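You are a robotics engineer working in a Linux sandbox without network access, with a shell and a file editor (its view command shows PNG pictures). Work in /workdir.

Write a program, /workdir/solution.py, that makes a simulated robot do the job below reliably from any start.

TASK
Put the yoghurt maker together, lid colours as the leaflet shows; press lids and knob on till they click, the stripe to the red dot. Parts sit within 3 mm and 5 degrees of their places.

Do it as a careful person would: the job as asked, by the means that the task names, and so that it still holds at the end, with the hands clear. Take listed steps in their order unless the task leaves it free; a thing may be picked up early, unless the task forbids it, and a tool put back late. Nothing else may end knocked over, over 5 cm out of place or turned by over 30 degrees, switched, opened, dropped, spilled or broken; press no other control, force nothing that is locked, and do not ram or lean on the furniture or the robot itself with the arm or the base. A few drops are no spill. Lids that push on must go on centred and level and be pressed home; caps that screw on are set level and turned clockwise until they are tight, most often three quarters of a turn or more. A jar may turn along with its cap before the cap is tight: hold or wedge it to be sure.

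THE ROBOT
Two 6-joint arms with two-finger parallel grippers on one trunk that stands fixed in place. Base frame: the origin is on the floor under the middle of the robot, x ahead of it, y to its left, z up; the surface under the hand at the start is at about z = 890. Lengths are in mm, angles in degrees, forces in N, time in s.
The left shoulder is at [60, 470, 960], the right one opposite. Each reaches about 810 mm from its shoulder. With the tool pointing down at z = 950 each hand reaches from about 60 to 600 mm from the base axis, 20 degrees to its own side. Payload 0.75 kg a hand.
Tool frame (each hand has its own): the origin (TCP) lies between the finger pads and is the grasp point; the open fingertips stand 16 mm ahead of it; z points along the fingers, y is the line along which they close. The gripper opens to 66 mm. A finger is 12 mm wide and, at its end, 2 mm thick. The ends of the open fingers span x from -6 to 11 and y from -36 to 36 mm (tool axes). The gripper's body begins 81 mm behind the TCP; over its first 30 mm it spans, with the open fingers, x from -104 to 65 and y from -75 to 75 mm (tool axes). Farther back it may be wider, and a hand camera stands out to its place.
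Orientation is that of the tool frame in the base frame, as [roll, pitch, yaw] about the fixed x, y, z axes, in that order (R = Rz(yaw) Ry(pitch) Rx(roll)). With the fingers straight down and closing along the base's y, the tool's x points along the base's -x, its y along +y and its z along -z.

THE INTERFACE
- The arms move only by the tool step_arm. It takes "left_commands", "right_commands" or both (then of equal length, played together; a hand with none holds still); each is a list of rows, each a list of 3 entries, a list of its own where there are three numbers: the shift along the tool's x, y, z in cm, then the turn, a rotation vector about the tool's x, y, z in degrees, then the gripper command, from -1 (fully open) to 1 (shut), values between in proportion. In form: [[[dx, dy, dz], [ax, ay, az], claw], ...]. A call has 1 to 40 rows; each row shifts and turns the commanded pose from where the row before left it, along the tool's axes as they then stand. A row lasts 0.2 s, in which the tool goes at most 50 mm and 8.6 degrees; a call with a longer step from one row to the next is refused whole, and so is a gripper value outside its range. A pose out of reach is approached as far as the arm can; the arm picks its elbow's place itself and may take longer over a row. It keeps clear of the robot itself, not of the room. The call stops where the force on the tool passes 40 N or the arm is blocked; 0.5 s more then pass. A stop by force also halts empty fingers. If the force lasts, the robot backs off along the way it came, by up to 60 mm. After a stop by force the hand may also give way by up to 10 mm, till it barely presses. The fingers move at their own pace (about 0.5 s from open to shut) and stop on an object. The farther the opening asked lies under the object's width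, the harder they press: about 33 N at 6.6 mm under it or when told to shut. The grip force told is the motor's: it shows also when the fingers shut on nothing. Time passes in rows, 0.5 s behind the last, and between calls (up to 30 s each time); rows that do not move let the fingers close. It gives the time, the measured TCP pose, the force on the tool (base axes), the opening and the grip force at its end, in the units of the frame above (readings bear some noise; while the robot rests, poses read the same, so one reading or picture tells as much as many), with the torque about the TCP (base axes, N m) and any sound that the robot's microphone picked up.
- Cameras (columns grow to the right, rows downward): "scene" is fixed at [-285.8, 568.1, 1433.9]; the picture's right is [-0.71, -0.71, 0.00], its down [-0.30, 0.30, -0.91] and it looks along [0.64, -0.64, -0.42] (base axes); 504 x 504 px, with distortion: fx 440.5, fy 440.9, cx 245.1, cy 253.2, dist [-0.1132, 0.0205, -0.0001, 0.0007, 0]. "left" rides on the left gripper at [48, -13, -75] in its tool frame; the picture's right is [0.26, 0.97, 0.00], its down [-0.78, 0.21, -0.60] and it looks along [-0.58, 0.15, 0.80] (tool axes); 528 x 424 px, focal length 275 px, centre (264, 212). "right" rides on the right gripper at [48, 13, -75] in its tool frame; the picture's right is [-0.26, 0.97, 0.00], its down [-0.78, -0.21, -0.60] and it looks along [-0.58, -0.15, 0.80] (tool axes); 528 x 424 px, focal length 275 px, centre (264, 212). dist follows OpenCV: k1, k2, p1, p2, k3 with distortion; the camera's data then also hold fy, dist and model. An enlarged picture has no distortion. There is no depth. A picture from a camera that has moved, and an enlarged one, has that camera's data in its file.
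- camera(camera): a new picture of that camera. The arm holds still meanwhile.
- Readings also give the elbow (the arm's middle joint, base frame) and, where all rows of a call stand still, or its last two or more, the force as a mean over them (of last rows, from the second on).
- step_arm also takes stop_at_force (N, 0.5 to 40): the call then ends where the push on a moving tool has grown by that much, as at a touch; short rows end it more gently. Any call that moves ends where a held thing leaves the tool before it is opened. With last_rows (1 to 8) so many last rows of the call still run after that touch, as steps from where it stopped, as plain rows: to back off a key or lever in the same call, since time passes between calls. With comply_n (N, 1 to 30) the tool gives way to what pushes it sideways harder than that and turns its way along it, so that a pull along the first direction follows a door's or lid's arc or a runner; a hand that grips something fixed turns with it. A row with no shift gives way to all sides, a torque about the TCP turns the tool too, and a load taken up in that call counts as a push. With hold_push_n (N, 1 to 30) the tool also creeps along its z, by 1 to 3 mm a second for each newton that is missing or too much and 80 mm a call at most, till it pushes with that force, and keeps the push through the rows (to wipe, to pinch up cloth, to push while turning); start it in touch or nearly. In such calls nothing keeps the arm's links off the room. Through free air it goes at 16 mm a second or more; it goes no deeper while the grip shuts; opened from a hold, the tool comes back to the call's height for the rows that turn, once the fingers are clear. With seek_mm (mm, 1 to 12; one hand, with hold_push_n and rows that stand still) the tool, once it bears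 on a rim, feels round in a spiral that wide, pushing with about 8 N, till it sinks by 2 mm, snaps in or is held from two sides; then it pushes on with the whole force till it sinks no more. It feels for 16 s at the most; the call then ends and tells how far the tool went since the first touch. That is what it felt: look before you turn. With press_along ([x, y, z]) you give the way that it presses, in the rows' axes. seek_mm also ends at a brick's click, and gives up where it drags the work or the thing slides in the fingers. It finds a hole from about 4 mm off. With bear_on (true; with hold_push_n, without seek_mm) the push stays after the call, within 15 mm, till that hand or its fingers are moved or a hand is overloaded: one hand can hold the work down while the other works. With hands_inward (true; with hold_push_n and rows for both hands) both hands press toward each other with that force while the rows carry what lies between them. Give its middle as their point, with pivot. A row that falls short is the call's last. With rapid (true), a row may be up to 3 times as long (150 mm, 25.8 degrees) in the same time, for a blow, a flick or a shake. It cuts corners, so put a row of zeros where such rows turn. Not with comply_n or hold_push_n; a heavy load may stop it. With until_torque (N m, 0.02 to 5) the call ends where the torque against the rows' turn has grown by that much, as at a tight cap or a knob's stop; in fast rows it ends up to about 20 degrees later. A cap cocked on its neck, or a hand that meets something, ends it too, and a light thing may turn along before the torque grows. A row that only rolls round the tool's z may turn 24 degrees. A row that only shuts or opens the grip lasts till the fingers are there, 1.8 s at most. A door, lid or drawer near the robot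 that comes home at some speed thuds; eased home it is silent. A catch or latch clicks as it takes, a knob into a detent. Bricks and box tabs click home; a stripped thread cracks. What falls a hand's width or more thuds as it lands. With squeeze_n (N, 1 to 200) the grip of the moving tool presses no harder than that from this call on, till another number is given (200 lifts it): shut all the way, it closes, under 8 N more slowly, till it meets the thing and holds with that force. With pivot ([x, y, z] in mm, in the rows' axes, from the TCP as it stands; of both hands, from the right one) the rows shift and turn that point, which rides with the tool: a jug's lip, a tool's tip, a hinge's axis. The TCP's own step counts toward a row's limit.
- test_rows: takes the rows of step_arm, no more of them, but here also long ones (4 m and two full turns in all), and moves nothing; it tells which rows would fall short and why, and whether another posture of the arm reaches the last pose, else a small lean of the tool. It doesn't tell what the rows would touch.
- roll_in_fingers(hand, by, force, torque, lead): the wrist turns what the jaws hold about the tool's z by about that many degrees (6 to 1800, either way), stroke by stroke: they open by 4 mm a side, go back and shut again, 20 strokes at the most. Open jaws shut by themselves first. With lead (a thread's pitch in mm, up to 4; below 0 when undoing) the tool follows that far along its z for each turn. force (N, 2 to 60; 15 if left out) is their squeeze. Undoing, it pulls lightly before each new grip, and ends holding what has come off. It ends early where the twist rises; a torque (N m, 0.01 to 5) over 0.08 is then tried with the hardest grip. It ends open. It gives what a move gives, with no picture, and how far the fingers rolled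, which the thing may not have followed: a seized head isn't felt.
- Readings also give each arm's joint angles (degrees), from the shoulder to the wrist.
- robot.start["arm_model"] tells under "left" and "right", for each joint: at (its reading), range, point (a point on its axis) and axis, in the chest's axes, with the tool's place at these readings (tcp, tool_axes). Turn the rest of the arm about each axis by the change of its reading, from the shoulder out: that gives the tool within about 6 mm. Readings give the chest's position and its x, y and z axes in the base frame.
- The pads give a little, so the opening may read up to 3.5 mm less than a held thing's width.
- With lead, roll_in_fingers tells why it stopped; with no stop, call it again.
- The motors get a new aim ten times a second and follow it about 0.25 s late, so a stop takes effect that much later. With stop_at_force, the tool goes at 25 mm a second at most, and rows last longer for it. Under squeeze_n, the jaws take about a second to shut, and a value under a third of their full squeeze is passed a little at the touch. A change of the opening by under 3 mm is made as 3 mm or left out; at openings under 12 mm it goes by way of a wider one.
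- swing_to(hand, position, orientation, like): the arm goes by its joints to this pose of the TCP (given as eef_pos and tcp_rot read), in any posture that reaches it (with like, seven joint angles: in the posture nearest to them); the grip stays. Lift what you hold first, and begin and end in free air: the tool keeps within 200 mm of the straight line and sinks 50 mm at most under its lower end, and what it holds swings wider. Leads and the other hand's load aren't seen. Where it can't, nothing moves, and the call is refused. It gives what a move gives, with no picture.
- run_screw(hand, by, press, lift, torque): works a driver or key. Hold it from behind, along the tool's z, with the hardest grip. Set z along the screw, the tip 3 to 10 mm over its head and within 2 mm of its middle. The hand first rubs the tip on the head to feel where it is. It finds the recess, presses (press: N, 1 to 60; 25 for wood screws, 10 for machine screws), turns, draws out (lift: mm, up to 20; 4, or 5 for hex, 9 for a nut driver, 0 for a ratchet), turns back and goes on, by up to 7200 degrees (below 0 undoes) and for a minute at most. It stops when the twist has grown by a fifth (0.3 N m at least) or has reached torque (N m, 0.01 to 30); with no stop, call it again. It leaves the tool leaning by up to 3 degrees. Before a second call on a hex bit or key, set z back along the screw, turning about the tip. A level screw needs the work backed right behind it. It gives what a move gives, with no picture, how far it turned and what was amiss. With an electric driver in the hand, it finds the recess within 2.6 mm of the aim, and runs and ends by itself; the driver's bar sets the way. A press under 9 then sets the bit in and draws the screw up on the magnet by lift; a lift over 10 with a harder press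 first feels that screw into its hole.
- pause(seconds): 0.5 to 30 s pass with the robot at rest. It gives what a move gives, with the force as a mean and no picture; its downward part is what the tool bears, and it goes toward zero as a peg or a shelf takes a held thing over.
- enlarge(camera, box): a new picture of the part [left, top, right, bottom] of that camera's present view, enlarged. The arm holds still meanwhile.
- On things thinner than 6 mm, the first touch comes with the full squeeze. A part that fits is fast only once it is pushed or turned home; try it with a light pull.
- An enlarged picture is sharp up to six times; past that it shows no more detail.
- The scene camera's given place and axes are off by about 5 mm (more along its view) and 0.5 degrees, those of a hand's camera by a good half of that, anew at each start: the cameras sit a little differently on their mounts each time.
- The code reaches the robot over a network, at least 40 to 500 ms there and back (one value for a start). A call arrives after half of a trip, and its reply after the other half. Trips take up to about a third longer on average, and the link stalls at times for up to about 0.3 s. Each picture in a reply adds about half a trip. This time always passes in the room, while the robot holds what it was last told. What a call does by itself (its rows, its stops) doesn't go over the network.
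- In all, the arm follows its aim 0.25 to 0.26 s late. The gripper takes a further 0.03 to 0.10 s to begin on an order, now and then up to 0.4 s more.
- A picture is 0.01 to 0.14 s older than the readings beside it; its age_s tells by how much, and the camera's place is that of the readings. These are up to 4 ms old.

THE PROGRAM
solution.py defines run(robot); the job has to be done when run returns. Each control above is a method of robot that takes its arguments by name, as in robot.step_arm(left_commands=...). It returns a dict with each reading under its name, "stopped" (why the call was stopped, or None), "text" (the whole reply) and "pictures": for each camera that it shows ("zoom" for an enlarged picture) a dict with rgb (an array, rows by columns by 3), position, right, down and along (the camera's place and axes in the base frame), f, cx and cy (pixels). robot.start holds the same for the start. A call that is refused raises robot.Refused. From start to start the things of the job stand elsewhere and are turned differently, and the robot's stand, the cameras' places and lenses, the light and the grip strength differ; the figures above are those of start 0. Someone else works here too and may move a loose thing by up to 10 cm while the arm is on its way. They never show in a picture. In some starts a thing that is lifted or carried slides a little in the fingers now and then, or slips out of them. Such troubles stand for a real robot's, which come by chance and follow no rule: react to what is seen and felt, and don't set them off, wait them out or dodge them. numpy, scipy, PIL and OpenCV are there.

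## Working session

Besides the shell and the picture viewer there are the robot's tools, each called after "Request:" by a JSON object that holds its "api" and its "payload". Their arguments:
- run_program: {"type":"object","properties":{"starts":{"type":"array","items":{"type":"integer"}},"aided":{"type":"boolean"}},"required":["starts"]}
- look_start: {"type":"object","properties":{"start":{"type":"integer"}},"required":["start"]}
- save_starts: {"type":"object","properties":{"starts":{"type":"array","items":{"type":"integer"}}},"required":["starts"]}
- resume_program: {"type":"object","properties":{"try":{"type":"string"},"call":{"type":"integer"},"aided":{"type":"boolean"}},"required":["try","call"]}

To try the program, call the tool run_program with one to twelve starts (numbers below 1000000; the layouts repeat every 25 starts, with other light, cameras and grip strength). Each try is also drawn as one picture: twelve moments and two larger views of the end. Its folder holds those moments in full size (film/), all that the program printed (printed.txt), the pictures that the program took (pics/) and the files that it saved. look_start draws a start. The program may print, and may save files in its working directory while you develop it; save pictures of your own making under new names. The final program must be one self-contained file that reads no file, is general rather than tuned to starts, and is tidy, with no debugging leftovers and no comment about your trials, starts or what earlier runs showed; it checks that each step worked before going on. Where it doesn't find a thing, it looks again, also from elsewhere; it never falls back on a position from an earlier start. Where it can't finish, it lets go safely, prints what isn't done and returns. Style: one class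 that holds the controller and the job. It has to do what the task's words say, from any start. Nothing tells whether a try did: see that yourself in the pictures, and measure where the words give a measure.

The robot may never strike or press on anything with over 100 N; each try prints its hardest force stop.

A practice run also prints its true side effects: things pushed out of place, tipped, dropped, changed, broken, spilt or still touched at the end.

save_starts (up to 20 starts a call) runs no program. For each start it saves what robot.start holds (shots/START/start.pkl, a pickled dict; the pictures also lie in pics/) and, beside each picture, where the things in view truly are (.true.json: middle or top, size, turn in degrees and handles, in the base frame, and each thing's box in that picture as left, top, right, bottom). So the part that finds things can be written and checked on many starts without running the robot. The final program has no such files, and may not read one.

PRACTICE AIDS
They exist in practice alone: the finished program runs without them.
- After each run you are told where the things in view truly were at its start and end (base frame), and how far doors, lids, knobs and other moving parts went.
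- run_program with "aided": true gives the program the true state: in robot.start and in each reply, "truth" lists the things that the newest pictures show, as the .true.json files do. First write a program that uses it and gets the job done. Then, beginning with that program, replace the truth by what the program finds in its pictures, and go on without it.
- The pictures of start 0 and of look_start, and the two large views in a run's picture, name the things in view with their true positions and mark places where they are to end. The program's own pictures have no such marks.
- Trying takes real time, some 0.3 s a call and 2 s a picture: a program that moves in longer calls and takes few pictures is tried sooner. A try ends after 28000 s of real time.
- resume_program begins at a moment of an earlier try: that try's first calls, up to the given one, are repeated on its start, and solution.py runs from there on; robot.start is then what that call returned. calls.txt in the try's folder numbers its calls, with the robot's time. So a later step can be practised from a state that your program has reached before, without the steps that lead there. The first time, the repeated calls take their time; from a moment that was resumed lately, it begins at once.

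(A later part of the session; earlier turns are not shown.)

```bash
cd /workdir && cat src/c_job.py
```

```text
class YoghurtMaker:
    """The controller of both arms and the job. A step that goes wrong raises RuntimeError."""

    def __init__(self, robot):
        self.robot = robot
        self.right, self.left = self.new_arm('right', 1), self.new_arm('left', -1)
        self.contents = [WELL] * len(WELLS)     # the top part in each well
        self.spots = WELLS.copy()               # where in the base each jar stands
        self.plan = None                        # the colour of the lid for each well
        self.laid = None                        # the lid that lies loose on a jar
        self.last_owner = self.right            # the arm on whose side a lid was last looked for
        self.knob_on = self.cover_on = False
        self.clicked = False                    # whether a click was heard in the present step

    def new_arm(self, name, side):
        start = self.robot.start
        given, chest = start['arm_model'][name], np.array(start['chest position'])
        model = Record(joints=np.array(given['at'])[JOINTS], limits=np.array(given['range'])[JOINTS],
                       points=np.array(given['point'])[JOINTS] + chest, axes=unit(np.array(given['axis'])[JOINTS]),
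                       place=given['tcp'] + chest, tool=nearest_rotation(np.array(given['tool_axes']).T))
        arm = Record(name=name, side=side, model=model, shoulder=model.points[1], offsets=np.zeros(6),
                     extra_lag=np.zeros((2, 6)), opening=OPEN, held=None, base=None, sightings=[], lenses=[],
                     parts={}, vacated=[], middle=None, surveys=0)
        self.read(arm, start)
        self.anchor(arm)
        place, axes = arm.command
        picture = start['pictures'][name]
        arm.mount = arm.lens = (np.array([48.3, 12.8 * side, -74.9]), axes.T @ self.axes_of(picture))
        arm.bias = place + axes @ arm.mount[0] - picture['position']
        return arm

    # Readings and motion. arm.joints are the true angles, arm.aim the commanded readings.

    def read(self, arm, reply):
        axes = Rotation.from_euler('xyz', reply[arm.name + '_tcp_rot'], degrees=True).as_matrix()
        arm.angles, arm.width = reply[arm.name + '_joint angles'], reply[arm.name + '_grip_width']
        place = np.array(reply[arm.name + '_eef_pos'])
        arm.joints = joints_for(arm.model, place, axes, np.array(arm.angles)[JOINTS])[0] + arm.offsets

    def where(self, arm, point=PAD, joints=None):
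        """The place of a point of the tool."""
        place, axes, _ = kinematics(arm.model, arm.joints if joints is None else joints)
        return place + axes @ point

    def tool_axes(self, arm):
        return kinematics(arm.model, arm.joints)[1]

    def play(self, arm, aims):
        """Sends the arm through these aims, one for each row."""
        for first in range(0, len(aims), 40):
            rows = []
            for arm.aim in aims[first:first + 40]:
                # The robot takes two decimals; what is rounded off goes into the next row.
                (place, axes), goal = arm.command, kinematics(arm.model, arm.aim)
                shift, spin = (axes.T @ (goal[0] - place) / 10).round(2), turn_of(axes.T @ goal[1]).round(2)
                arm.command = place + axes @ shift * 10, axes @ turn(spin)
                rows.append([shift.tolist(), spin.tolist(), 1 - 2 * arm.opening / OPEN])
            reply = self.robot.step_arm(**{arm.name + '_commands': rows})
            self.read(arm, reply)
            self.clicked |= any(line.startswith('heard') and ('snap' in line or 'click' in line)
                                for line in reply['text'].splitlines())
            if reply['stopped'] or any('out of reach' in key for key in reply):
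                self.anchor(arm)
                raise RuntimeError(f"the {arm.name} arm stopped: {reply['stopped'] or 'out of reach'}")

    def anchor(self, arm):
        """The robot goes on from about where the arm stands, at the start and after a stop."""
        arm.aim = arm.joints - arm.offsets
        arm.command = kinematics(arm.model, arm.aim)[:2]
        arm.command_known = False

    def take_over(self, arm):
        """In free air: gives the robot the commanded pose outright, so that it is known exactly."""
        place, axes = arm.command
        with suppress(self.robot.Refused):
            reply = self.robot.swing_to(hand=arm.name, position=place.tolist(), like=arm.angles,
                                        orientation=Rotation.from_matrix(axes).as_euler('xyz', degrees=True).tolist())
            self.read(arm, reply)
            arm.command_known = not reply['stopped']

    def lag(self, arm, joints, way):
        """How far the aim must lead each joint to move it that way against friction and weight."""
        stretch = (apart(self.where(arm, PAD, joints), arm.shoulder) - 330) / 360
        forward = np.array([0.13, 0.1 - 0.55 * stretch, 0.0, 0.17, 0.13, 0.17]) + arm.extra_lag[1]
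        backward = -np.array([0.12, 1.25 + 1.85 * stretch, 0.84, 0.05, 0.3, 0.1]) + arm.extra_lag[0]
        return np.where(way > 0, forward, np.where(way < 0, backward, (forward + backward) / 2))

    def give(self, arm, joints, force):
        """How far the aims must lead the joints for the tool to exert a force."""
        return kinematics(arm.model, joints)[2][:3].T @ force / 1000 / STIFFNESS

    def ramp(self, arm, start, end, speed):
        """Aims that lead smoothly from one to another, at up to so many mm a row."""
        poses = [kinematics(arm.model, start + share * (end - start)) for share in np.linspace(0, 1, 7)]
        count = max(max(np.linalg.norm(a[0] - b[0]) / speed, np.linalg.norm(turn_of(a[1].T @ b[1])) / 7.5)
                    for a, b in zip(poses, poses[1:]))
        shares = (1 - np.cos(np.linspace(0, np.pi, int(count * 6 * np.pi / 2) + 2)[1:])) / 2
        return [start + share * (end - start) for share in shares]

    def glide(self, arm, goal, speed=40, free=True, force=np.zeros(3)):
        """Moves the joints straight to the goal. In free air it learns how much they lag."""
        way = goal - arm.joints
        way[np.abs(way) < 0.02] = 0
        start, end = (joints - arm.offsets + self.lag(arm, joints, way) + self.give(arm, joints, force)
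                      for joints in (arm.joints, goal))
        self.play(arm, self.ramp(arm, arm.aim, start, 40) + self.ramp(arm, start, end, speed) + [end] * 2)
        if free and arm.command_known:
            surprise = np.clip(arm.aim + arm.offsets - arm.joints - self.lag(arm, arm.joints, way), -0.6, 0.6)
            arm.extra_lag[(way > 0).astype(int), range(6)] += [0.15, 0.3, 0.2, 0.08, 0.08, 0.08] * surprise * (way != 0)

    def relax(self, arm):
        """Takes the strain out of the joints."""
        self.play(arm, self.ramp(arm, arm.aim, arm.joints - arm.offsets + self.lag(arm, arm.joints, np.zeros(6)), 15))

    def grip(self, arm, opening):
        arm.opening = opening
        self.play(arm, [arm.aim] * 4)

    def posture(self, arm, place, up, point=PAD, azimuth=None):
        """Joint angles that bring a point of the tool to a place, or None beyond easy reach."""
        radial = bearing(place - arm.shoulder)
        azimuth = radial + 12 * arm.side if azimuth is None else azimuth
        axes = attitude(azimuth, up)
        seed = [arm.side * radial, 10, 90, 0, 60, wrap(arm.side * (180 + radial - azimuth))]
        joints, miss = joints_for(arm.model, place - axes @ point, axes, seed)
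        inside = (joints - arm.offsets > arm.model.limits[:, 0] + 2) & (joints - arm.offsets < arm.model.limits[:, 1] - 2)
        return joints if miss < 0.5 and joints[2] > 28 and inside.all() else None

    def least_tilt(self, arm, places, most, azimuth=None):
        """The least tilt of the tool at which the arm reaches all these places, or None.

        The azimuth, if one is given, holds for the first place alone.
        """
        for tilt in range(34, most + 1, 2):
            if all(self.posture(arm, place + 10 * heading(bearing(place - arm.shoulder)), tilted(tilt), PAD,
                                azimuth if place is places[0] else None) is not None for place in places):
                return tilt
        return None

    def swung(self, arm, joints, z, point=PAD):
        """The posture in which the shoulder alone has brought a point of the tool to the level z."""
        for _ in range(4):
            place = self.where(arm, point, joints)
            joints = joints + SHOULDER * np.degrees((place[2] - z) / apart(place, arm.shoulder))
        return joints

    def raised(self, arm, joints, z):
        """The posture straight above or below this one with the pads at the level z."""
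        place, axes, _ = kinematics(arm.model, joints)
        result, miss = joints_for(arm.model, place + UP * (z - (place + axes @ PAD)[2]), axes, joints)
        fits = miss < 0.5 and result[2] > 24 and abs(result[5] - arm.offsets[5]) < 173
        return result if fits else self.swung(arm, joints, z)

    def carry_level(self, arm):
        kind = arm.held and arm.held.kind
        return CLEAR + max(kind.height - kind.hold if kind else 0, 14)

    def rise(self, arm, z=None):
        z = self.carry_level(arm) if z is None else z
        if self.where(arm)[2] < z - 6:
            self.glide(arm, self.raised(arm, arm.joints, z), 30)
        if not arm.command_known:
            self.take_over(arm)

    def travel(self, arm, goal):
        """Goes to a posture, over everything on the table."""
        if goal is None:
            raise RuntimeError(f'the place is beyond the reach of the {arm.name} arm')
        level, place = self.carry_level(arm), self.where(arm, PAD, goal)
        if apart(place, self.where(arm)) > 20 or abs(goal[5] - arm.joints[5]) > 20:
            self.rise(arm)
            if place[2] < level - 6:
                self.glide(arm, self.raised(arm, goal, level))
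        self.glide(arm, goal, 40 if place[2] > level - 6 else 25)

    def hover(self, arm, place, up, height, point=PAD, azimuth=None, tolerance=0.6):
        """Stands so high over a place that the shoulder alone will bring the point down on it."""
        goal = self.posture(arm, place, up, point, azimuth)
        if goal is None or np.abs(self.swung(arm, arm.joints, place[2], point) - goal).max() > 3:
            self.travel(arm, None if goal is None else self.swung(arm, goal, place[2] + height, point))
        for _ in range(6):
            # The wrist sticks and slips, so the large joints make up for its small errors.
            steady = np.abs(goal - arm.joints)[3:] < 0.9
            joints = np.r_[goal[:3], np.where(steady, arm.joints[3:], goal[3:])]
            landing = self.where(arm, point, self.swung(arm, arm.joints, place[2], point))
            if steady.all() and apart(landing, place) < tolerance:
                break
            for _ in range(3):
                jacobian = kinematics(arm.model, joints)[2][:3, :3]
                joints[:3] += np.degrees(np.linalg.solve(jacobian, place - self.where(arm, point, joints)))
            joints = self.swung(arm, joints, place[2] + height, point)
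            if abs(joints[1] - arm.joints[1]) < 0.25:
                joints[1] = arm.joints[1]
            self.glide(arm, joints, 8)

    def lower(self, arm, z, point=PAD, tries=2):
        """Brings a point of the tool down to the level z; tells by how much it stays above it."""
        for _ in range(tries):
            self.glide(arm, self.swung(arm, arm.joints, z, point), 6, free=False)
            if self.where(arm, point)[2] < z + 1:
                break
        return self.where(arm, point)[2] - z

    def lift(self, arm, by):
        self.glide(arm, self.swung(arm, arm.joints, self.where(arm)[2] + by), 15, free=False)

    def press(self, arm, forces):
        """Presses straight down with each force in turn till something clicks."""
        rest = arm.aim
        with suppress(RuntimeError):
            for force in forces:
                aim = rest + self.give(arm, arm.joints, -force * UP)
                self.play(arm, self.ramp(arm, arm.aim, aim, 8) + [aim] * 2)
                if self.clicked:
                    break
        self.play(arm, self.ramp(arm, arm.aim, rest, 20))

    def outpost(self, arm, azimuth, radius, z, tilt):
        """The posture at a bearing, counted toward the robot's middle, and a distance from the shoulder."""
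        return self.posture(arm, at(arm.shoulder + radius * heading(arm.side * azimuth), z), tilted(tilt))

    def park(self, arm):
        goal = self.outpost(arm, 8, 330, CLEAR + 80, 30)
        if np.abs(goal - arm.joints).max() > 4:
            self.travel(arm, goal)

    # Seeing.

    @staticmethod
    def axes_of(picture):
        return nearest_rotation(np.array([picture['right'], picture['down'], picture['along']]).T)

    def look(self, arm):
        picture = self.robot.camera(camera=arm.name)['pictures'][arm.name]
        axes = self.axes_of(picture) @ arm.mount[1].T
        place = picture['position'] + arm.bias - axes @ arm.mount[0]
        readings = joints_for(arm.model, place, axes, arm.joints - arm.offsets)[0]
        arm.joints = readings + arm.offsets
        view = Record(rgb=picture['rgb'], f=picture['f'], centre=np.array([picture['cx'], picture['cy']]) - 0.5,
                      gradients=gradients(picture['rgb']), readings=readings)
        return self.posed(arm, view)

    def posed(self, arm, view):
        """Gives a view its camera's true pose and masks what the hand and its load hide."""
        place, axes, _ = kinematics(arm.model, view.readings + arm.offsets)
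        view.place, view.axes = place + axes @ arm.lens[0], axes @ arm.lens[1]
        hulls = [corners @ axes.T + place for corners in finger_corners(arm.width)]
        view.clear = view.beside_fingers = masked(view, hulls, 4)
        if arm.held:
            kind, top = arm.held.kind, place + axes @ arm.held.top
            depth = 15 if kind is COVER else kind.height
            body = np.vstack([circle(top, kind.radius, z, 16) for z in (top[2], top[2] - depth)])
            view.clear = masked(view, hulls + [body[:, :3]], 4)
        return view

    def find_lens(self, arm, view):
        """Finds from the open fingers' outline where the camera truly sits on the hand."""
        place, axes = arm.mount
        own = Record(**{**vars(view), 'place': place, 'axes': axes, 'clear': masked(view, [], 0)})
        fit = fit_outline(own, finger_outline(arm.width), place, [3, 3, 3, 0.3, 0.3, 0.3], reach=10)
        if fit.score > 0.6:
            arm.lenses.append(np.r_[place - fit.turn.T @ fit.shift, turn_of(fit.turn.T)])
            lens = np.median(arm.lenses, 0)
            arm.lens = lens[:3], turn(lens[3:]) @ axes

    def fit_base(self, view, base, spread, least=0.45):
        """Fits the base to a view. Gives its place, yaw and axes, or None where it isn't there."""
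        outline = base_outline(base, self.contents, view.place)
        fit = fit_outline(view, outline, base.centre, spread)
< truncated lines 272-485 >
            parts[:] = [other for other in parts if other is not part]
        if part.top[2] < TRAY + part.kind.height + 12:
            arm.vacated.append(Record(kind=part.kind, place=at(part.top, TRAY), azimuth=azimuth))
        self.lift(arm, 20)
        self.rise(arm)

    def foot(self, arm):
        """The middle of the held part's underside, in the tool frame."""
        return arm.held.top - arm.held.kind.height * arm.held.up

    def carry_over(self, arm, spot, z, azimuth=None):
        """Brings the load to the base and looks where a spot of the base is; gives that place."""
        place = on_base(arm.base, spot, z)
        radial = bearing(place - arm.shoulder)
        for back, aside in ((10, -30), (0, 30)) if arm.held.kind is KNOB else ((55, 0), (75, 25), (35, -30)):
            station = at(place - back * heading(radial) + aside * heading(radial + 90), self.carry_level(arm) + 5)
            self.travel(arm, self.posture(arm, station, arm.held.up, PAD, azimuth))
            view = self.look(arm)
            self.measure_load(arm, view)
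            seen = self.confirm_base(arm, view)
            if seen:
                return on_base(seen, spot, z + seen.centre[2] - WELL_TOP)
        self.refind_base(arm)
        raise RuntimeError('the base had moved')

    def land(self, arm, place, depth, tolerance, azimuth=None):
        """Lets the load down through a place till it comes down true; tells whether it did."""
        for _ in range(7):
            self.hover(arm, place, arm.held.up, 12, self.foot(arm), azimuth, min(0.6, tolerance / 2))
            if self.measure_load(arm, self.look(arm)) < 0.9:
                above = self.lower(arm, place[2] - depth, self.foot(arm))
                if above < 7 and apart(self.where(arm, self.foot(arm)), place) < tolerance:
                    return True
                self.lift(arm, 12 + depth - above)
        return False

    def release(self, arm):
        """Lets the load go and gives its record."""
        held, arm.held = arm.held, None
        held.part.top = self.where(arm, held.top)
        self.grip(arm, held.kind.opening)
        self.lift(arm, 25)
        return held.part

    def vacancy(self, arm, kind):
        """Of the free places where such parts stood, the one nearest to the middle of the tray."""
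        taken = [part.top for parts in arm.parts.values() for part in parts]
        fitting = [spot for spot in arm.vacated if (spot.kind is COVER) == (kind is COVER)]
        return min(fitting, key=lambda spot: (any(apart(spot.place, top) < 55 for top in taken),
                                              spot.kind is KNOB and kind is not KNOB, apart(spot.place, arm.middle)))

    def set_aside(self, arm):
        """Puts the load down on the tray, so that it can be taken afresh."""
        held, vacancy = arm.held, self.vacancy(arm, arm.held.kind)
        self.rise(arm)
        self.hover(arm, vacancy.place + 6 * UP, held.up, 12, self.foot(arm), vacancy.azimuth, 1.5)
        self.lower(arm, TRAY, self.foot(arm), 1)
        part = self.release(arm)
        part.top, part.well = at(part.top, TRAY + held.kind.height), None
        arm.parts.setdefault(part.name, []).insert(0, part)

    def inspect(self, arm, part, within):
        """Looks from above for a part in the base; gives its place in the base's axes."""
        self.rise(arm, part.top[2] + 40)
        view = self.look(arm)
        seen = self.confirm_base(arm, view)
        if not seen or not self.measure(view, part, within):
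            return None
        return (turn([0, 0, -seen.yaw]) @ (part.top - seen.centre))[:2]

    # The steps of the job.

    def prepare_right(self):
        self.park(self.right)
        self.find_base(self.right)
        self.study_base(self.right, ((0, -20, 20, 35), (5, -60, 30, 24), (-5, 10, 40, 48)))

    def prepare_left(self):
        self.park(self.right)
        self.park(self.left)
        self.find_base(self.left)
        self.study_base(self.left, ((0, -40, 30, 44), (5, -110, 30, 32), (-4, -20, 60, 58)))
        self.survey(self.left)
        self.park(self.left)

    def fetch_base(self):
        """Slides the empty base forward, where need be, till the arms reach all of it."""
        arm = self.right
        if apart(arm.base.centre, arm.shoulder) < 602 and apart(arm.base.centre, self.left.shoulder) < 702:
            return
        x, y, _ = arm.base.centre
        goal_y = np.clip(-60, y - 25, y + 25)
        goal_x = min(a.shoulder[0] + np.sqrt(reach ** 2 - (goal_y - a.shoulder[1]) ** 2)
                     for a, reach in ((arm, 590), (self.left, 690)))
        goal = at((min(x, goal_x), goal_y), WELL_TOP)
        ring = Record(kind=WELL, top=arm.base.centre)
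        tilt = self.least_tilt(arm, [ring.top], 46)
        if tilt is None:
            raise RuntimeError('the base is out of reach')
        azimuth = max(bearing(place - arm.shoulder) for place in (ring.top, goal, at((x, goal_y), 0))) + 12
        self.approach(arm, ring, tilted(tilt), azimuth)
        z = self.where(arm)[2]
        for stop in (at((x - min(20, x - goal[0]), goal_y), z), at(goal, z)):
            pull = 12 * unit(at(stop - self.where(arm), 0))
            self.glide(arm, self.posture(arm, stop, tilted(tilt), PAD, azimuth), 10, free=False, force=pull)
            self.relax(arm)
        arm.base = Record(centre=at(self.where(arm), WELL_TOP), yaw=arm.base.yaw)
        self.grip(arm, OPEN)
        self.lift(arm, 25)
        self.study_base(arm, ((0, -20, 20, 35), (-4, 10, 40, 46)))

    def seat_jar(self, well):
        arm = self.right
        over_well = on_base(arm.base, WELLS[well], JAR_TOP + 15)
        if not arm.held:
            jar = min(self.noted(arm, 'jar'), key=lambda part: apart(part.top, arm.shoulder))
            self.pick(arm, jar, *self.grasp(arm, jar, over_well))
        if not self.land(arm, self.carry_over(arm, WELLS[well], FLOOR + 7), 11, 3.0):
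            self.set_aside(arm)
            raise RuntimeError('the jar did not go into its well')
        jar = self.release(arm)
        self.contents[well] = JAR
        spot = self.inspect(arm, jar, 15)
        if spot is None or apart(spot, WELLS[well]) > 3 or jar.top[2] > JAR_TOP + 5:
            self.contents[well] = WELL
            self.pick(arm, jar, self.tool_axes(arm)[2], None)
            self.set_aside(arm)
            raise RuntimeError('the jar did not sit in its well')
        self.spots[well] = spot

    def owner(self, colour):
        """The arm that holds a lid or has it on its side. They look again where neither knows of it."""
        arms = (self.right, self.left)
        for surveyor in [None] + sorted(arms, key=lambda arm: arm is not self.last_owner):
            if surveyor:
                self.park(self.other(surveyor))
                self.survey(surveyor)
            for arm in arms:
                if arm.held or arm.parts.get(colour):
                    self.last_owner = arm
                    return arm
        raise RuntimeError('the lid is not in sight')

    def other(self, arm):
        return self.left if arm is self.right else self.right

    def lay_lid(self, arm, colour, well):
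        """Lays a lid loosely on a jar and leaves it to the right arm."""
        if not arm.held:
            lid = self.laid or arm.parts[colour][0]
            self.pick(arm, lid, *self.grasp(arm, lid, on_base(arm.base, WELLS[well], JAR_TOP + 20)))
            self.laid = None
        if not self.land(arm, self.carry_over(arm, self.spots[well], JAR_TOP), 1, 1.0):
            raise RuntimeError('the lid did not come down on the middle of its jar')
        self.laid = self.release(arm)
        self.laid.well, self.laid.pressed, self.laid.unseen = well, False, False

    def hand_over(self, colour, well):
        """The left arm lays a lid on its jar, or on a nearer open one for the right arm to take."""
        left = self.left
        self.park(self.right)
        tops = [on_base(left.base, xy, JAR_TOP + 20) for xy in WELLS]
        if self.least_tilt(left, [tops[well]], 40) is None:
            well = min((i for i, kind in enumerate(self.contents) if kind is JAR),
                       key=lambda i: apart(tops[i], left.shoulder))
        self.lay_lid(left, colour, well)

    def check_lid(self):
        """Looks at the lid that lies loose on a jar; one that lies askew is set aside."""
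        arm, lid = self.right, self.laid
        self.park(self.left)
        lid.top = on_base(arm.base, self.spots[lid.well], LID_TOP)
        up, azimuth = self.grasp(arm, lid, lid.top + 20 * UP)
        self.hover(arm, lid.top, up, 40, PAD, azimuth, 10)
        spot = self.inspect(arm, lid, 25)
        if spot is None:
            self.refind_base(arm)
            if lid.unseen:
                self.laid = None
            lid.unseen = True
            raise RuntimeError('the lid is not seen on its jar')
        if lid.pressed or apart(spot, self.spots[lid.well]) + max(lid.top[2] - LID_TOP + 1, 0) > 5:
            self.pick(arm, lid, up, azimuth)
            self.laid = None
            self.set_aside(arm)
            raise RuntimeError('the lid lay askew')
        return up

    def fit_lid(self, well):
        right, colour = self.right, self.plan[well]
        if not self.laid and self.owner(colour) is self.left:
            self.hand_over(colour, well)
        if self.laid and self.laid.well != well:
            self.check_lid()
        if not self.laid or self.laid.well != well:
            self.park(self.left)
            self.lay_lid(right, colour, well)
        if not self.clicked:
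            up = self.check_lid()
            self.grip(right, 0)
            self.hover(right, self.laid.top, up, 12, TIP, tolerance=1.0)
            self.lower(right, LID_TOP - 2, TIP, 1)
            self.laid.pressed = True
            self.press(right, (20, 26))
            self.lift(right, 30)
            self.grip(right, OPEN)
        if not self.clicked:
            raise RuntimeError('the lid did not click')
        self.contents[well], self.laid = LID, None

    def fit_knob(self):
        arm = self.right
        self.park(self.left)
        if not arm.held:
            knob = self.noted(arm, 'knob')[0]
            self.travel(arm, self.posture(arm, knob.top + 50 * UP, tilted(34)))
            if not self.measure(self.look(arm), knob, 45):
                arm.parts['knob'].pop(0)
                raise RuntimeError('the knob is not where it was seen')
            # The camera's side of the hand goes over the end of the bar that has no stripe.
            radial = bearing(knob.top - arm.shoulder)
            self.pick(arm, knob, tilted(0), radial + 180 + np.clip(wrap(knob.yaw - radial), -168, 168))
        azimuth = arm.base.yaw + 180
        entry = self.carry_over(arm, SHAFT, PANEL + 8, azimuth)
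        # Close over the shaft the knob hides it, but the lettering round it stays in sight.
        from_afar = self.look(arm)
        self.hover(arm, entry, arm.held.up, 12, self.foot(arm), azimuth)
        entry += drift_of_print(from_afar, self.look(arm), entry - 8 * UP, arm.base.yaw)
        for aside in ((0, 0), (1.5, 0), (-1.5, 0), (0, 1.5), (0, -1.5)):
            if self.land(arm, entry + at(aside, 0), 3, 0.9, azimuth):
                self.press(arm, (18, 26))
                if self.clicked:
                    break
                self.lift(arm, 14)
        else:
            self.set_aside(arm)
            raise RuntimeError('the knob did not click')
        self.knob_on = True
        self.inspect(arm, self.release(arm), 15)

    def fit_cover(self):
        arm = self.left
        self.park(self.right)
        if not arm.held:
            cover = self.noted(arm, 'cover')[0]
            self.pick(arm, cover, *self.grasp(arm, cover, at(arm.base.centre, CLEAR + COVER.height - COVER.hold)))
        if not self.land(arm, self.carry_over(arm, WELLS[0], FLOOR + 8), 9, 3.0):
            raise RuntimeError('the cover did not go down')
        cover = self.release(arm)
        spot = self.inspect(arm, cover, 20)
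        if spot is None or apart(spot, WELLS[0]) > 3.5:
            arm.parts['cover'] = [cover]
            raise RuntimeError('the cover does not sit on the base')
        self.cover_on = True

    def recover(self):
        """After a setback: opens hands that hold nothing and lifts them clear."""
        for arm in (self.right, self.left):
            if arm.held and abs(arm.width - arm.held.kind.width) > 4:
                arm.held, arm.parts = None, {}
            if not arm.held and arm.opening == 0:
                self.relax(arm)
                self.grip(arm, OPEN)
            self.rise(arm)
            if not arm.held and arm.opening != OPEN:
                self.grip(arm, OPEN)

    def attempt(self, what, step, *arguments):
        """Does a step, and does it again after a setback."""
        self.clicked = False
        for _ in range(8):
            try:
                return step(*arguments)
            except RuntimeError as setback:
                print(f'{what}: {setback}')
                with suppress(RuntimeError):
                    self.recover()
        raise RuntimeError(f'gave up on {what}')

    def far_first(self, arm):
        """The wells in the order of work: the middle one, then the others toward the arm."""
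        return [0] + sorted(range(1, 7), key=lambda i: -apart(on_base(arm.base, WELLS[i], 0), arm.shoulder))

    def assemble(self):
        self.attempt('finding the base', self.prepare_right)
        self.attempt('drawing the base near', self.fetch_base)
        self.attempt('finding the base', self.prepare_left)
        self.attempt('reading the leaflet', self.read_leaflet)
        for well in self.far_first(self.right):
            self.attempt(f'jar {well}', self.seat_jar, well)
        for well in self.far_first(self.left):
            self.attempt(f'the {self.plan[well]} lid', self.fit_lid, well)
        self.attempt('the knob', self.fit_knob)
        self.attempt('the cover', self.fit_cover)

    def undone(self):
        jars, lids = (sum(kind is top for kind in self.contents) for top in (WELL, JAR))
        missing = {f'{jars} of the jars': jars, f'{jars + lids} of the lids': jars + lids,
                   'the knob': not self.knob_on, 'the cover': not self.cover_on}
        return [what for what, count in missing.items() if count]

    def work(self):
        """Does the job; in any case it ends with empty hands that stand clear."""
        try:
            self.assemble()
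        except (RuntimeError, self.robot.Refused) as failure:
            print(failure)
        for arm in (self.right, self.left):
            with suppress(RuntimeError, self.robot.Refused):
                if arm.held:
                    self.set_aside(arm)
                self.park(arm)
        print('Not fitted: ' + ', '.join(self.undone()) if self.undone() else 'The yoghurt maker is put together.')


def run(robot):
    YoghurtMaker(robot).work()
```

```bash
cd /workdir && sed -n 270,487p src/c_job.py
```

```text
        outline = base_outline(base, self.contents, view.place)
        fit = fit_outline(view, outline, base.centre, spread)
        if fit.score < least or fit.seen * len(outline) < 25:
            return None
        axes = fit.turn @ turn([0, 0, base.yaw])
        return Record(centre=base.centre + fit.shift, yaw=bearing(axes[:, 0]), axes=axes)

    def confirm_base(self, arm, view):
        """The base as this view shows it, or None unless it stands where it was noted."""
        # With the tool upright the arm is far from the postures that it was calibrated in.
        upright = self.tool_axes(arm)[2, 2] < -0.97
        seen = self.fit_base(view, arm.base, [3, 3, 4 * upright, 0, 0, 0.1], 0.3 if self.knob_on else 0.42)
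        return seen if seen and apart(seen.centre, arm.base.centre) < (7 if upright else 3.5) else None

    def calibrate(self, arm):
        """Finds the joints' offsets that make all sightings of the base agree and lie level."""
        stands = list({id(s.base): s.base for s in arm.sightings}.values())

        def misses(x):
            first = arm.sightings[0].readings
            drift = self.where(arm, PAD, first + x[:6]) - self.where(arm, PAD, first)
            rows = [x[:6] / 2.5, drift / 8]
            for s in arm.sightings:
                stand = x[6:].reshape(-1, 3)[[b is s.base for b in stands].index(True)]
                place, axes, _ = kinematics(arm.model, s.readings + x[:6])
                centre = place + axes @ (arm.lens[0] + arm.lens[1] @ s.centre)
                rows += [(centre - at(stand, WELL_TOP)) / 0.5,
                         turn_of(axes @ arm.lens[1] @ s.axes @ turn([0, 0, -stand[2]])) / 0.25]
            return np.concatenate(rows)

        guess = np.concatenate([arm.offsets] + [[*b.centre[:2], b.yaw] for b in stands])
        x = least_squares(misses, guess, loss='soft_l1', f_scale=2.0).x
        arm.joints, arm.offsets = arm.joints + x[:6] - arm.offsets, x[:6]
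        for base, stand in zip(stands, x[6:].reshape(-1, 3)):
            base.centre, base.yaw = at(stand, WELL_TOP), stand[2]

    def sight_base(self, arm):
        """Looks for the base from where the arm stands; an empty one also serves to calibrate."""
        view = self.look(arm)
        empty = self.contents[0] is WELL and not arm.held
        if empty and len(arm.lenses) < 5:
            self.find_lens(arm, view)
            self.posed(arm, view)
        rough = len(arm.sightings) < 2
        spread = [10, 10, 15, 5, 5, 5] if rough else [4, 4, 3, 0.7, 0.7, 2] if empty else [4, 4, 0, 0, 0, 2]
        seen = arm.base and self.fit_base(view, arm.base, spread)
        moved = not seen or not rough and apart(seen.centre, arm.base.centre) > 4
        seen = seen or self.fit_base(view, search_base(view, self.contents, arm.base.yaw if arm.base else 0), spread)
        if not seen:
            return False
        # The wells look alike every 60 degrees; the red dot tells where the panel is.
        redness = [redness_of_dot(view, Record(centre=seen.centre, yaw=seen.yaw + 60 * k)) for k in range(6)]
        sixths = 60 * np.argmax(redness) if empty and max(redness) > 0.4 else 0
        if moved or sixths or not empty:
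            arm.base = Record(centre=at(seen.centre, WELL_TOP), yaw=wrap(seen.yaw + sixths))
        if empty:
            arm.sightings.append(Record(readings=view.readings, base=arm.base,
                                        centre=view.axes.T @ (seen.centre - view.place),
                                        axes=view.axes.T @ seen.axes @ turn([0, 0, sixths])))
            self.calibrate(arm)
        return True

    def find_base(self, arm):
        """Looks for the base from one place after another."""
        for azimuth, radius, tilt in ((42, 570, 46), (48, 480, 36), (34, 600, 56), (52, 580, 50), (30, 480, 40)):
            self.travel(arm, self.outpost(arm, azimuth, radius, CLEAR + 80, tilt))
            if self.sight_base(arm):
                return
        raise RuntimeError('the base is not in sight')

    def study_base(self, arm, stations):
        """Looks at the base from nearby. A station is a bearing, a distance, a height and a tilt."""
        for aside, beyond, height, tilt in stations:
            offset = arm.base.centre - arm.shoulder
            azimuth, radius = arm.side * bearing(offset) + aside, np.hypot(*offset[:2]) + beyond
            postures = (self.outpost(arm, azimuth, radius - back, CLEAR + height, tilt) for back in range(0, 300, 15))
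            self.travel(arm, next((p for p in postures if p is not None), None))
            if not self.sight_base(arm):
                self.find_base(arm)

    def refind_base(self, arm):
        self.find_base(arm)
        self.study_base(arm, ((0, -20, 60, 35),))

    def read_leaflet(self):
        arm, readings = self.right, []
        for azimuth, radius, tilt in ((20, 520, 75), (29, 520, 75), (12, 520, 75), (24, 560, 80), (38, 540, 78),
                                      (16, 470, 72), (32, 470, 72), (5, 520, 78), (47, 540, 78)):
            self.travel(arm, self.outpost(arm, azimuth, radius, CLEAR + 110, tilt))
            plan = read_plan(self.robot.enlarge(camera=arm.name, box=[132, 0, 396, 212])['pictures']['zoom']['rgb'])
            if plan in readings:
                readings = [plan]
                break
            readings += [plan] if plan else []
        if len(readings) != 1:
            raise RuntimeError('the leaflet could not be read')
        self.plan = readings[0]

    def survey(self, arm):
        """Notes the loose parts on the arm's side. Each survey looks from somewhat other places."""
        stations = ((32, 340, 35), (6, 330, 35), (4, 470, 38), (28, 480, 38), (22, 580, 46), (4, 630, 52))
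        if arm is self.left:
            stations = ((42, 400, 35), (22, 330, 35), (14, 470, 40), (29, 510, 40))
        aside, beyond = ((0, 0), (-9, -40), (8, -20))[arm.surveys % 3]
        arm.surveys += 1
        views = []
        for azimuth, radius, tilt in stations:
            self.travel(arm, self.outpost(arm, azimuth + aside, radius + beyond, CLEAR + 80, tilt))
            views.append(self.look(arm))
        grid = level_grid((295, -680 if arm is self.right else -120), (620, 800))
        from_base = np.linalg.norm(grid - arm.base.centre[:2], axis=2) - BASE_RADIUS

        def candidates(name, kind, least):
            votes = top_votes(views, grid, TRAY + kind.height, kind) * (from_base > (100 if kind is COVER else 15))
            return [Record(name=name, kind=kind, top=at(grid[i], TRAY + kind.height), well=None, vote=votes[i])
                    for i in peaks(votes, least, 22)]

        arm.parts = {}
        for lid in candidates(None, LID, 0.55):
            lid.name = lid_colour(views, lid.top)
            arm.parts.setdefault(lid.name, [lid])
        lids = [found[0].top for found in arm.parts.values()]
        wanted = (('jar', JAR, 0.25, sum(kind is WELL for kind in self.contents)), ('knob', KNOB, 0.5, 2))
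        for name, kind, least, count in wanted if arm is self.right else (('cover', COVER, 0.5, 2),):
            free = [part for part in candidates(name, kind, least) if all(apart(part.top, lid) > 35 for lid in lids)]
            arm.parts[name] = free[:count]
        if arm.middle is None and any(arm.parts.values()):
            arm.middle = np.mean([part.top for parts in arm.parts.values() for part in parts], 0)

    def measure(self, view, part, within):
        """Finds a part near its noted place and notes where it is. Tells whether it was found."""
        kind = part.kind
        border = within + 35
        grid = level_grid(part.top[:2] - border, (2 * border, 2 * border))
        votes = top_votes([view], grid, part.top[2], kind) * (np.linalg.norm(grid - part.top[:2], axis=2) < within)
        for i in peaks(votes, 0.15, 12)[:3]:
            top = at(grid[i], part.top[2])
            fit = fit_part(view, kind, top, stripe_bearing(view, top) if kind is KNOB else 0, (-4, 0, 4, 8), [3])[0]
            # Glass has faint edges, so for a jar the votes count as well.
            clear = max(fit.score, votes[i] if kind is JAR else 0) > kind.clearly
            if clear and fit.seen > 0.5 and (kind is not LID or lid_colour([view], fit.top) == part.name):
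                part.top, part.yaw = fit.top, fit.yaw
                return True
        return False

    def measure_load(self, arm, view):
        """Notes where the held part now sits in the fingers; tells how far it has slid sideways."""
        held = arm.held
        place, axes, _ = kinematics(arm.model, arm.joints)
        top = place + axes @ held.top
        fits = fit_part(view, held.kind, top, bearing(-axes[:, 0]), (-5, 0, 5, 10, 15), (3, 10), view.beside_fingers)
        fits = [fit for fit in fits if fit.score > 0.3 and abs((fit.top - place) @ axes[:, 1]) < 2.5]
        if abs(arm.width - held.kind.width) > 4 or not fits:
            raise RuntimeError('the part is not seen in the fingers')
        held.top = axes.T @ (fits[0].top - place)
        self.posed(arm, view)
        return apart(fits[0].top, top)

    # Picking and placing.

    def noted(self, arm, name):
        """The loose parts of that name on the arm's side; it looks again where it knows of none."""
        if not arm.parts.get(name):
            self.survey(arm)
        if not arm.parts.get(name):
            raise RuntimeError(f'no {name} is in sight')
        return arm.parts[name]

    def grasp(self, arm, part, goal):
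        """The hand's upward direction and azimuth for taking a part and bringing it to the goal."""
        radial = bearing(part.top - arm.shoulder)
        azimuths = [radial + arm.side * aside for aside in (12, 24, 0, 36, -12)]
        if part.kind is LID and part.well is None:
            # Fingers that close across the tray's corners keep clear of its rim.
            azimuths = [arm.side * azimuth for azimuth in (45, 35, 55, 25, 65)] + azimuths
        if part.kind is JAR:
            others = [other.top for other in arm.parts.get('jar', []) if other is not part]
            azimuths.sort(key=lambda azimuth: -min([finger_room(part.top, azimuth, top) for top in others] + [8]))
        most = 44 if part.kind is LID else 62
        for azimuth in azimuths:
            tilt = self.least_tilt(arm, [part.top - part.kind.hold * UP, goal], most, azimuth)
            if tilt is not None:
                return tilted(tilt), azimuth
        return tilted(most), azimuths[0]

    def approach(self, arm, part, up, azimuth):
        """Finds a part from above and shuts the fingers on it."""
        kind = part.kind
        arm.opening = OPEN if kind is KNOB else kind.opening
        for height, within in ((55, 45), (kind.hold + 14, 12)):
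            place = part.top - kind.hold * UP
            goal = self.posture(arm, place, up, PAD, azimuth)
            self.travel(arm, None if goal is None else self.swung(arm, goal, place[2] + height))
            if not self.measure(self.look(arm), part, within):
                arm.parts = {}
                raise RuntimeError('the part is not where it was seen')
        place = part.top - kind.hold * UP
        if arm.opening != kind.opening:
            self.grip(arm, kind.opening)
        self.hover(arm, place, up, kind.hold + 14, PAD, azimuth, 0.5 if kind is KNOB else 1.0)
        # A fingertip that comes to rest on the tray's rim is still low enough beside a lid.
        above = self.lower(arm, place[2])
        if above > (6 if kind is LID else 4):
            raise RuntimeError('the fingers met something on their way down')
        if above > 2:
            self.relax(arm)
        self.grip(arm, 0)
        if abs(arm.width - kind.width) > 3:
            raise RuntimeError(f'the fingers shut to {arm.width} mm')

    def pick(self, arm, part, up, azimuth):
        self.approach(arm, part, up, azimuth)
        place, axes, _ = kinematics(arm.model, arm.joints)
        top = axes.T @ (part.top - place) * [1, 0, 1]
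        arm.held = Record(kind=part.kind, part=part, top=top, up=axes[2])
        for parts in arm.parts.values():
            parts[:] = [other for other in parts if other is not part]
        if part.top[2] < TRAY + part.kind.height + 12:
```

```bash
cd /workdir && cat src/a_head.py
```

```text
"""Puts a yoghurt maker together with two soft-jointed arms and their hand cameras.

Lengths are in mm, angles in degrees, forces in N. Each arm works in the robot's base frame as
that arm measures it, after it has calibrated itself on the maker's ring of wells.
"""
import itertools
from contextlib import suppress
from types import SimpleNamespace as Record

import cv2
import numpy as np
from scipy.optimize import least_squares
from scipy.spatial.transform import Rotation

UP = np.array([0.0, 0.0, 1.0])
TABLE = 890.0
TRAY = TABLE + 4
CLEAR = TABLE + 124                 # nothing on the table stands this high

# The arms.
JOINTS = [0, 1, 3, 4, 5, 6]         # the readings that belong to real joints
SHOULDER = np.eye(6)[1]
STIFFNESS = np.array([2.5, 4.3, 5.5, 5.0, 5.0, 5.0])      # N m for a degree
PAD = np.array([2.6, 0.0, 12.0])    # where the fingers hold a thing, in the tool frame
TIP = np.array([-2.4, 0.0, 15.5])   # the edge of the shut fingers that presses
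OPEN = 66.0
# The corners of a finger; y counts outward from its pad.
FINGER = np.array([[7.7, 0.8, 15.5], [-2.4, 0.4, 15.5], [19.8, 23.4, -40], [-30.3, 9, -50],
                   [25, 4, -46], [25, 34, -46], [25, 36, -62], [-25, 36, -62], [-25, 7, -62]])

# The maker's base. Its x axis points from the panel to the back.
BASE_RADIUS = 114.0
WELL_TOP, FLOOR, PANEL = TABLE + 46, TABLE + 36, TABLE + 31
WELLS = np.array([[0.0, 0.0]] + [[72 * np.cos(a), 72 * np.sin(a)] for a in np.radians(range(30, 360, 60))])
DOT, SHAFT = np.array([-119.1, 0.0]), np.array([-142.0, 0.0])

# The kinds of parts. A part is found by its rim (radii and bright sides) and measured by its edges
# (radius, depth under the top, bright side), which must show at least so clearly. hold is how far
# under the top the pads go, width what the gripper then reads, opening how far it opens before.
WELL = Record(rim=((26.0, 1), (28.8, -1)), edges=((26.0, 1.6, 1), (28.8, 0.0, -1)), clearly=0.33,
              hold=4.5, width=55.5, opening=OPEN)
JAR = Record(rim=((20.6, 1), (23.2, -1)), edges=((19.9, 0.0, 1),), clearly=0.33,
             radius=25, height=68, hold=24, width=48.8, opening=62)
LID = Record(rim=((25.9, 0),), edges=((25.9, 0.5, 0),), clearly=0.45,
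             radius=26, height=13, hold=5.5, width=50.1, opening=60)
KNOB = Record(rim=((17.2, 1),), edges=((16.45, 12.5, 1), (16.6, 24.8, 1)), clearly=0.45,
              radius=17, height=24, hold=10, width=10.8, opening=26)
COVER = Record(rim=((16.1, -1),), edges=((15.55, 0.5, -1),), clearly=0.45,
               radius=17, height=109, hold=11, width=32.3, opening=56)
JAR_TOP = FLOOR + JAR.height
LID_TOP = JAR_TOP + 4

# The lids that are not black: hue and least saturation.
COLOURS = {'red': (0, 0.4), 'orange': (25, 0.3), 'yellow': (52, 0.2), 'green': (135, 0.15),
           'blue': (218, 0.36), 'purple': (272, 0.3)}


def unit(v):
    return v / (np.linalg.norm(v, axis=-1, keepdims=True) + 1e-12)


def turn(rotvec):
    """The matrix of a rotation vector in degrees."""
    return cv2.Rodrigues(np.radians(np.asarray(rotvec, float)))[0]


def turn_of(matrix):
    """The rotation vector, in degrees, of a matrix."""
    return np.degrees(Rotation.from_matrix(matrix).as_rotvec())


def nearest_rotation(matrix):
    u, _, v = np.linalg.svd(matrix)
    return u @ v


def heading(degrees):
    return np.array([np.cos(np.radians(degrees)), np.sin(np.radians(degrees)), 0.0])


def bearing(v):
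    return float(np.degrees(np.arctan2(v[1], v[0])))


def wrap(degrees):
    return (degrees + 180.0) % 360.0 - 180.0


def at(xy, z):
    return np.array([xy[0], xy[1], z], float)


def apart(a, b):
    """The distance of two places as seen from above."""
    return float(np.hypot(a[0] - b[0], a[1] - b[1]))


def circle(centre, radius, z, n=60, bright=0):
    """A level circle as an outline.

    An outline's rows hold a point, the tangent there, and the brighter side: 1 for the right of
    the tangent (a circle's outside), -1 for the left, 0 where it is not known.
    """
    a = np.linspace(0, 2 * np.pi, n, endpoint=False)
    return np.c_[centre[0] + radius * np.cos(a), centre[1] + radius * np.sin(a), np.full(n, z),
                 -np.sin(a), np.cos(a), np.zeros(n), np.full(n, bright)]


def segment(a, b, n=12, bright=0):
    """A straight edge as an outline."""
    a, b = np.asarray(a, float), np.asarray(b, float)
    points = a + np.linspace(0.08, 0.92, n)[:, None] * (b - a)
    return np.c_[points, np.tile(unit(b - a), (n, 1)), np.full(n, bright)]


def placed(outline, rotation, shift, pivot=0.0):
    """The outline turned about the pivot, then shifted."""
    points = (outline[:, :3] - pivot) @ rotation.T + pivot + shift
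    return np.c_[points, outline[:, 3:6] @ rotation.T, outline[:, 6]]


def facing(outline, place):
    """For the points of a circle: the slope at which its outer wall is seen from the place."""
    to_place = place - outline[:, :3]
    return (to_place[:, 0] * outline[:, 4] - to_place[:, 1] * outline[:, 3]) / to_place[:, 2]


def sample(image, pixels):
    """The image's values at fractional pixels; zero outside it."""
    flat = pixels.reshape(-1, 2).astype(np.float32)
    grid = np.vstack([flat, np.zeros((-len(flat) % 256, 2), np.float32)]).reshape(-1, 256, 2)
    values = cv2.remap(image, grid, None, cv2.INTER_LINEAR).reshape((-1,) + image.shape[2:])
    return values[:len(flat)].reshape(pixels.shape[:-1] + image.shape[2:])


def project(view, points):
    v = (np.asarray(points, float) - view.place) @ view.axes
    return view.centre + view.f * v[..., :2] / np.maximum(v[..., 2:], 1.0)


def ray(view, pixels):
    d = (np.asarray(pixels, float) - view.centre) / view.f
    return np.concatenate([d, np.ones(d.shape[:-1] + (1,))], -1) @ view.axes.T


def on_level(view, pixels, z):
    """Where the pixels' rays meet the level z."""
    d = ray(view, pixels)
    return view.place + d * (z - view.place[2]) / np.minimum(d[..., 2:], -1e-3)


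def gradients(rgb, blur=0.8):
    """Gradients of the logarithm of each colour, which exposure and cast do not change."""
    light = cv2.GaussianBlur(np.log(rgb.astype(np.float32) + 12), (0, 0), blur)
    return [cv2.Sobel(light, cv2.CV_32F, *d, ksize=1) / 2 for d in ((1, 0), (0, 1))]


def edge_strength(view, pixels, normals, bright):
    """How clearly, from 0 to 1, edges with these normals and bright sides run through the pixels."""
    gx, gy = sample(view.gradients[0], pixels), sample(view.gradients[1], pixels)
    nx, ny = normals[..., :1], normals[..., 1:]
    across, along = gx * nx + gy * ny, gx * ny - gy * nx
    either = np.sqrt((across ** 2).mean(-1)) - np.sqrt((along ** 2).mean(-1))
    one_way = bright * across.mean(-1) - np.abs(along.mean(-1))
    excess = np.maximum(np.where(bright == 0, either, one_way), 0)
    return excess / (excess + 0.03)


def outline_pixels(view, outline):
    pixels = project(view, outline[:, :3])
    tangent = unit(project(view, outline[:, :3] + 0.1 * outline[:, 3:6]) - pixels)
    return pixels, np.c_[-tangent[:, 1], tangent[:, 0]]


def fit_outline(view, outline, pivot, spread, reach=6.0, mask=None):
    """Moves an outline rigidly onto the picture's edges.

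    spread holds the expected size of the shift (3 values) and of the turn about the pivot (3
    values); reach is how many pixels away the edges may lie. The result tells the motion, how
    clear the edges are there (score), and which share of the outline is in sight (seen).
    """
    mask = view.clear if mask is None else mask
    stiffness = 1 / np.maximum(np.asarray(spread, float), 1e-4) ** 2
    bright = outline[:, 6]
    motion = np.zeros(6)
    for width in np.geomspace(max(reach, 0.7), 0.7, 18):
        moved = placed(outline, turn(motion[3:]), motion[:3], pivot)
        pixels, normals = outline_pixels(view, moved)
        v = (moved[:, :3] - view.place) @ view.axes
        slope = np.c_[normals, -(normals * v[:, :2]).sum(1) / v[:, 2]] * (view.f / v[:, 2:]) @ view.axes.T
        jacobian = np.c_[slope, np.radians(np.cross(moved[:, :3] - pivot - motion[:3], slope))]
        steps = np.linspace(-2.5, 2.5, 21) * width
        probes = pixels[:, None] + steps[:, None] * normals[:, None]
        weights = (edge_strength(view, probes, normals[:, None], bright[:, None]) * sample(mask, probes)) ** 3
        weights *= np.exp(-0.5 * (steps / width) ** 2)
        total = weights.sum(1)
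        miss = (weights * steps).sum(1) / (total + 1e-9)
        trust = total / (total + 0.5) / (2 * width) ** 2
        normal = jacobian.T @ (jacobian * trust[:, None]) + np.diag(stiffness)
        motion += np.linalg.solve(normal, 1.5 * jacobian.T @ (trust * miss) - stiffness * motion)
    pixels, normals = outline_pixels(view, placed(outline, turn(motion[3:]), motion[:3], pivot))
    seen = sample(mask, pixels)
    score = (edge_strength(view, pixels, normals, bright) * seen).sum() / (seen.sum() + 1e-6)
    return Record(shift=motion[:3], turn=turn(motion[3:]), pivot=np.asarray(pivot, float),
                  score=float(score), seen=float(seen.mean()), information=normal - np.diag(stiffness))


def carried(fit, points):
    """Where a fit has carried these points."""
    return (np.asarray(points, float) - fit.pivot) @ fit.turn.T + fit.pivot + fit.shift


def level_grid(corner, size, step=1.0):
    x, y = (corner[i] + step * np.arange(int(size[i] / step)) for i in (0, 1))
    return np.stack(np.meshgrid(x, y, indexing='ij'), -1)


def ring_votes(view, grid, z, edges):
    """For each place of a 1 mm grid: the evidence of a level ring there, and the share in sight.

    edges lists the radius and the bright side of each of the ring's edges.
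    """
    pixels = project(view, np.dstack([grid, np.full(grid.shape[:2], z)]))
    seen = cv2.erode(sample(view.clear, pixels), np.ones((3, 3)))
    along_y, along_x = gradients(sample(cv2.GaussianBlur(view.rgb, (0, 0), 0.6), pixels), 0.6)
    cos2, sin2 = (along_x ** 2 - along_y ** 2).mean(-1), (2 * along_x * along_y).mean(-1)
    scale = seen / (np.hypot(cos2, sin2) + 0.012 ** 2)
    cos1, sin1 = along_x.mean(-1) * np.sqrt(scale), along_y.mean(-1) * np.sqrt(scale)
    n = int(max(r for r, _ in edges)) + 3
    dx, dy = np.mgrid[-n:n + 1, -n:n + 1].astype(np.float32)
    distance = np.hypot(dx, dy) + 1e-6
    dx, dy = dx / distance, dy / distance
    rings = [np.exp(-0.5 * (distance - r) ** 2) for r, _ in edges]
    whole = sum(rings)
    signed = sum(ring * bright for ring, (_, bright) in zip(rings, edges))
    unsigned = sum(ring * (bright == 0) for ring, (_, bright) in zip(rings, edges))

    def summed(field, kernel):
        return cv2.filter2D(field, -1, kernel / whole.sum(), borderType=cv2.BORDER_CONSTANT)

    votes = summed(cos2 * scale, unsigned * (dx ** 2 - dy ** 2)) + summed(sin2 * scale, unsigned * 2 * dx * dy)
    return votes + summed(cos1, signed * dx) + summed(sin1, signed * dy), summed(seen, whole)
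```

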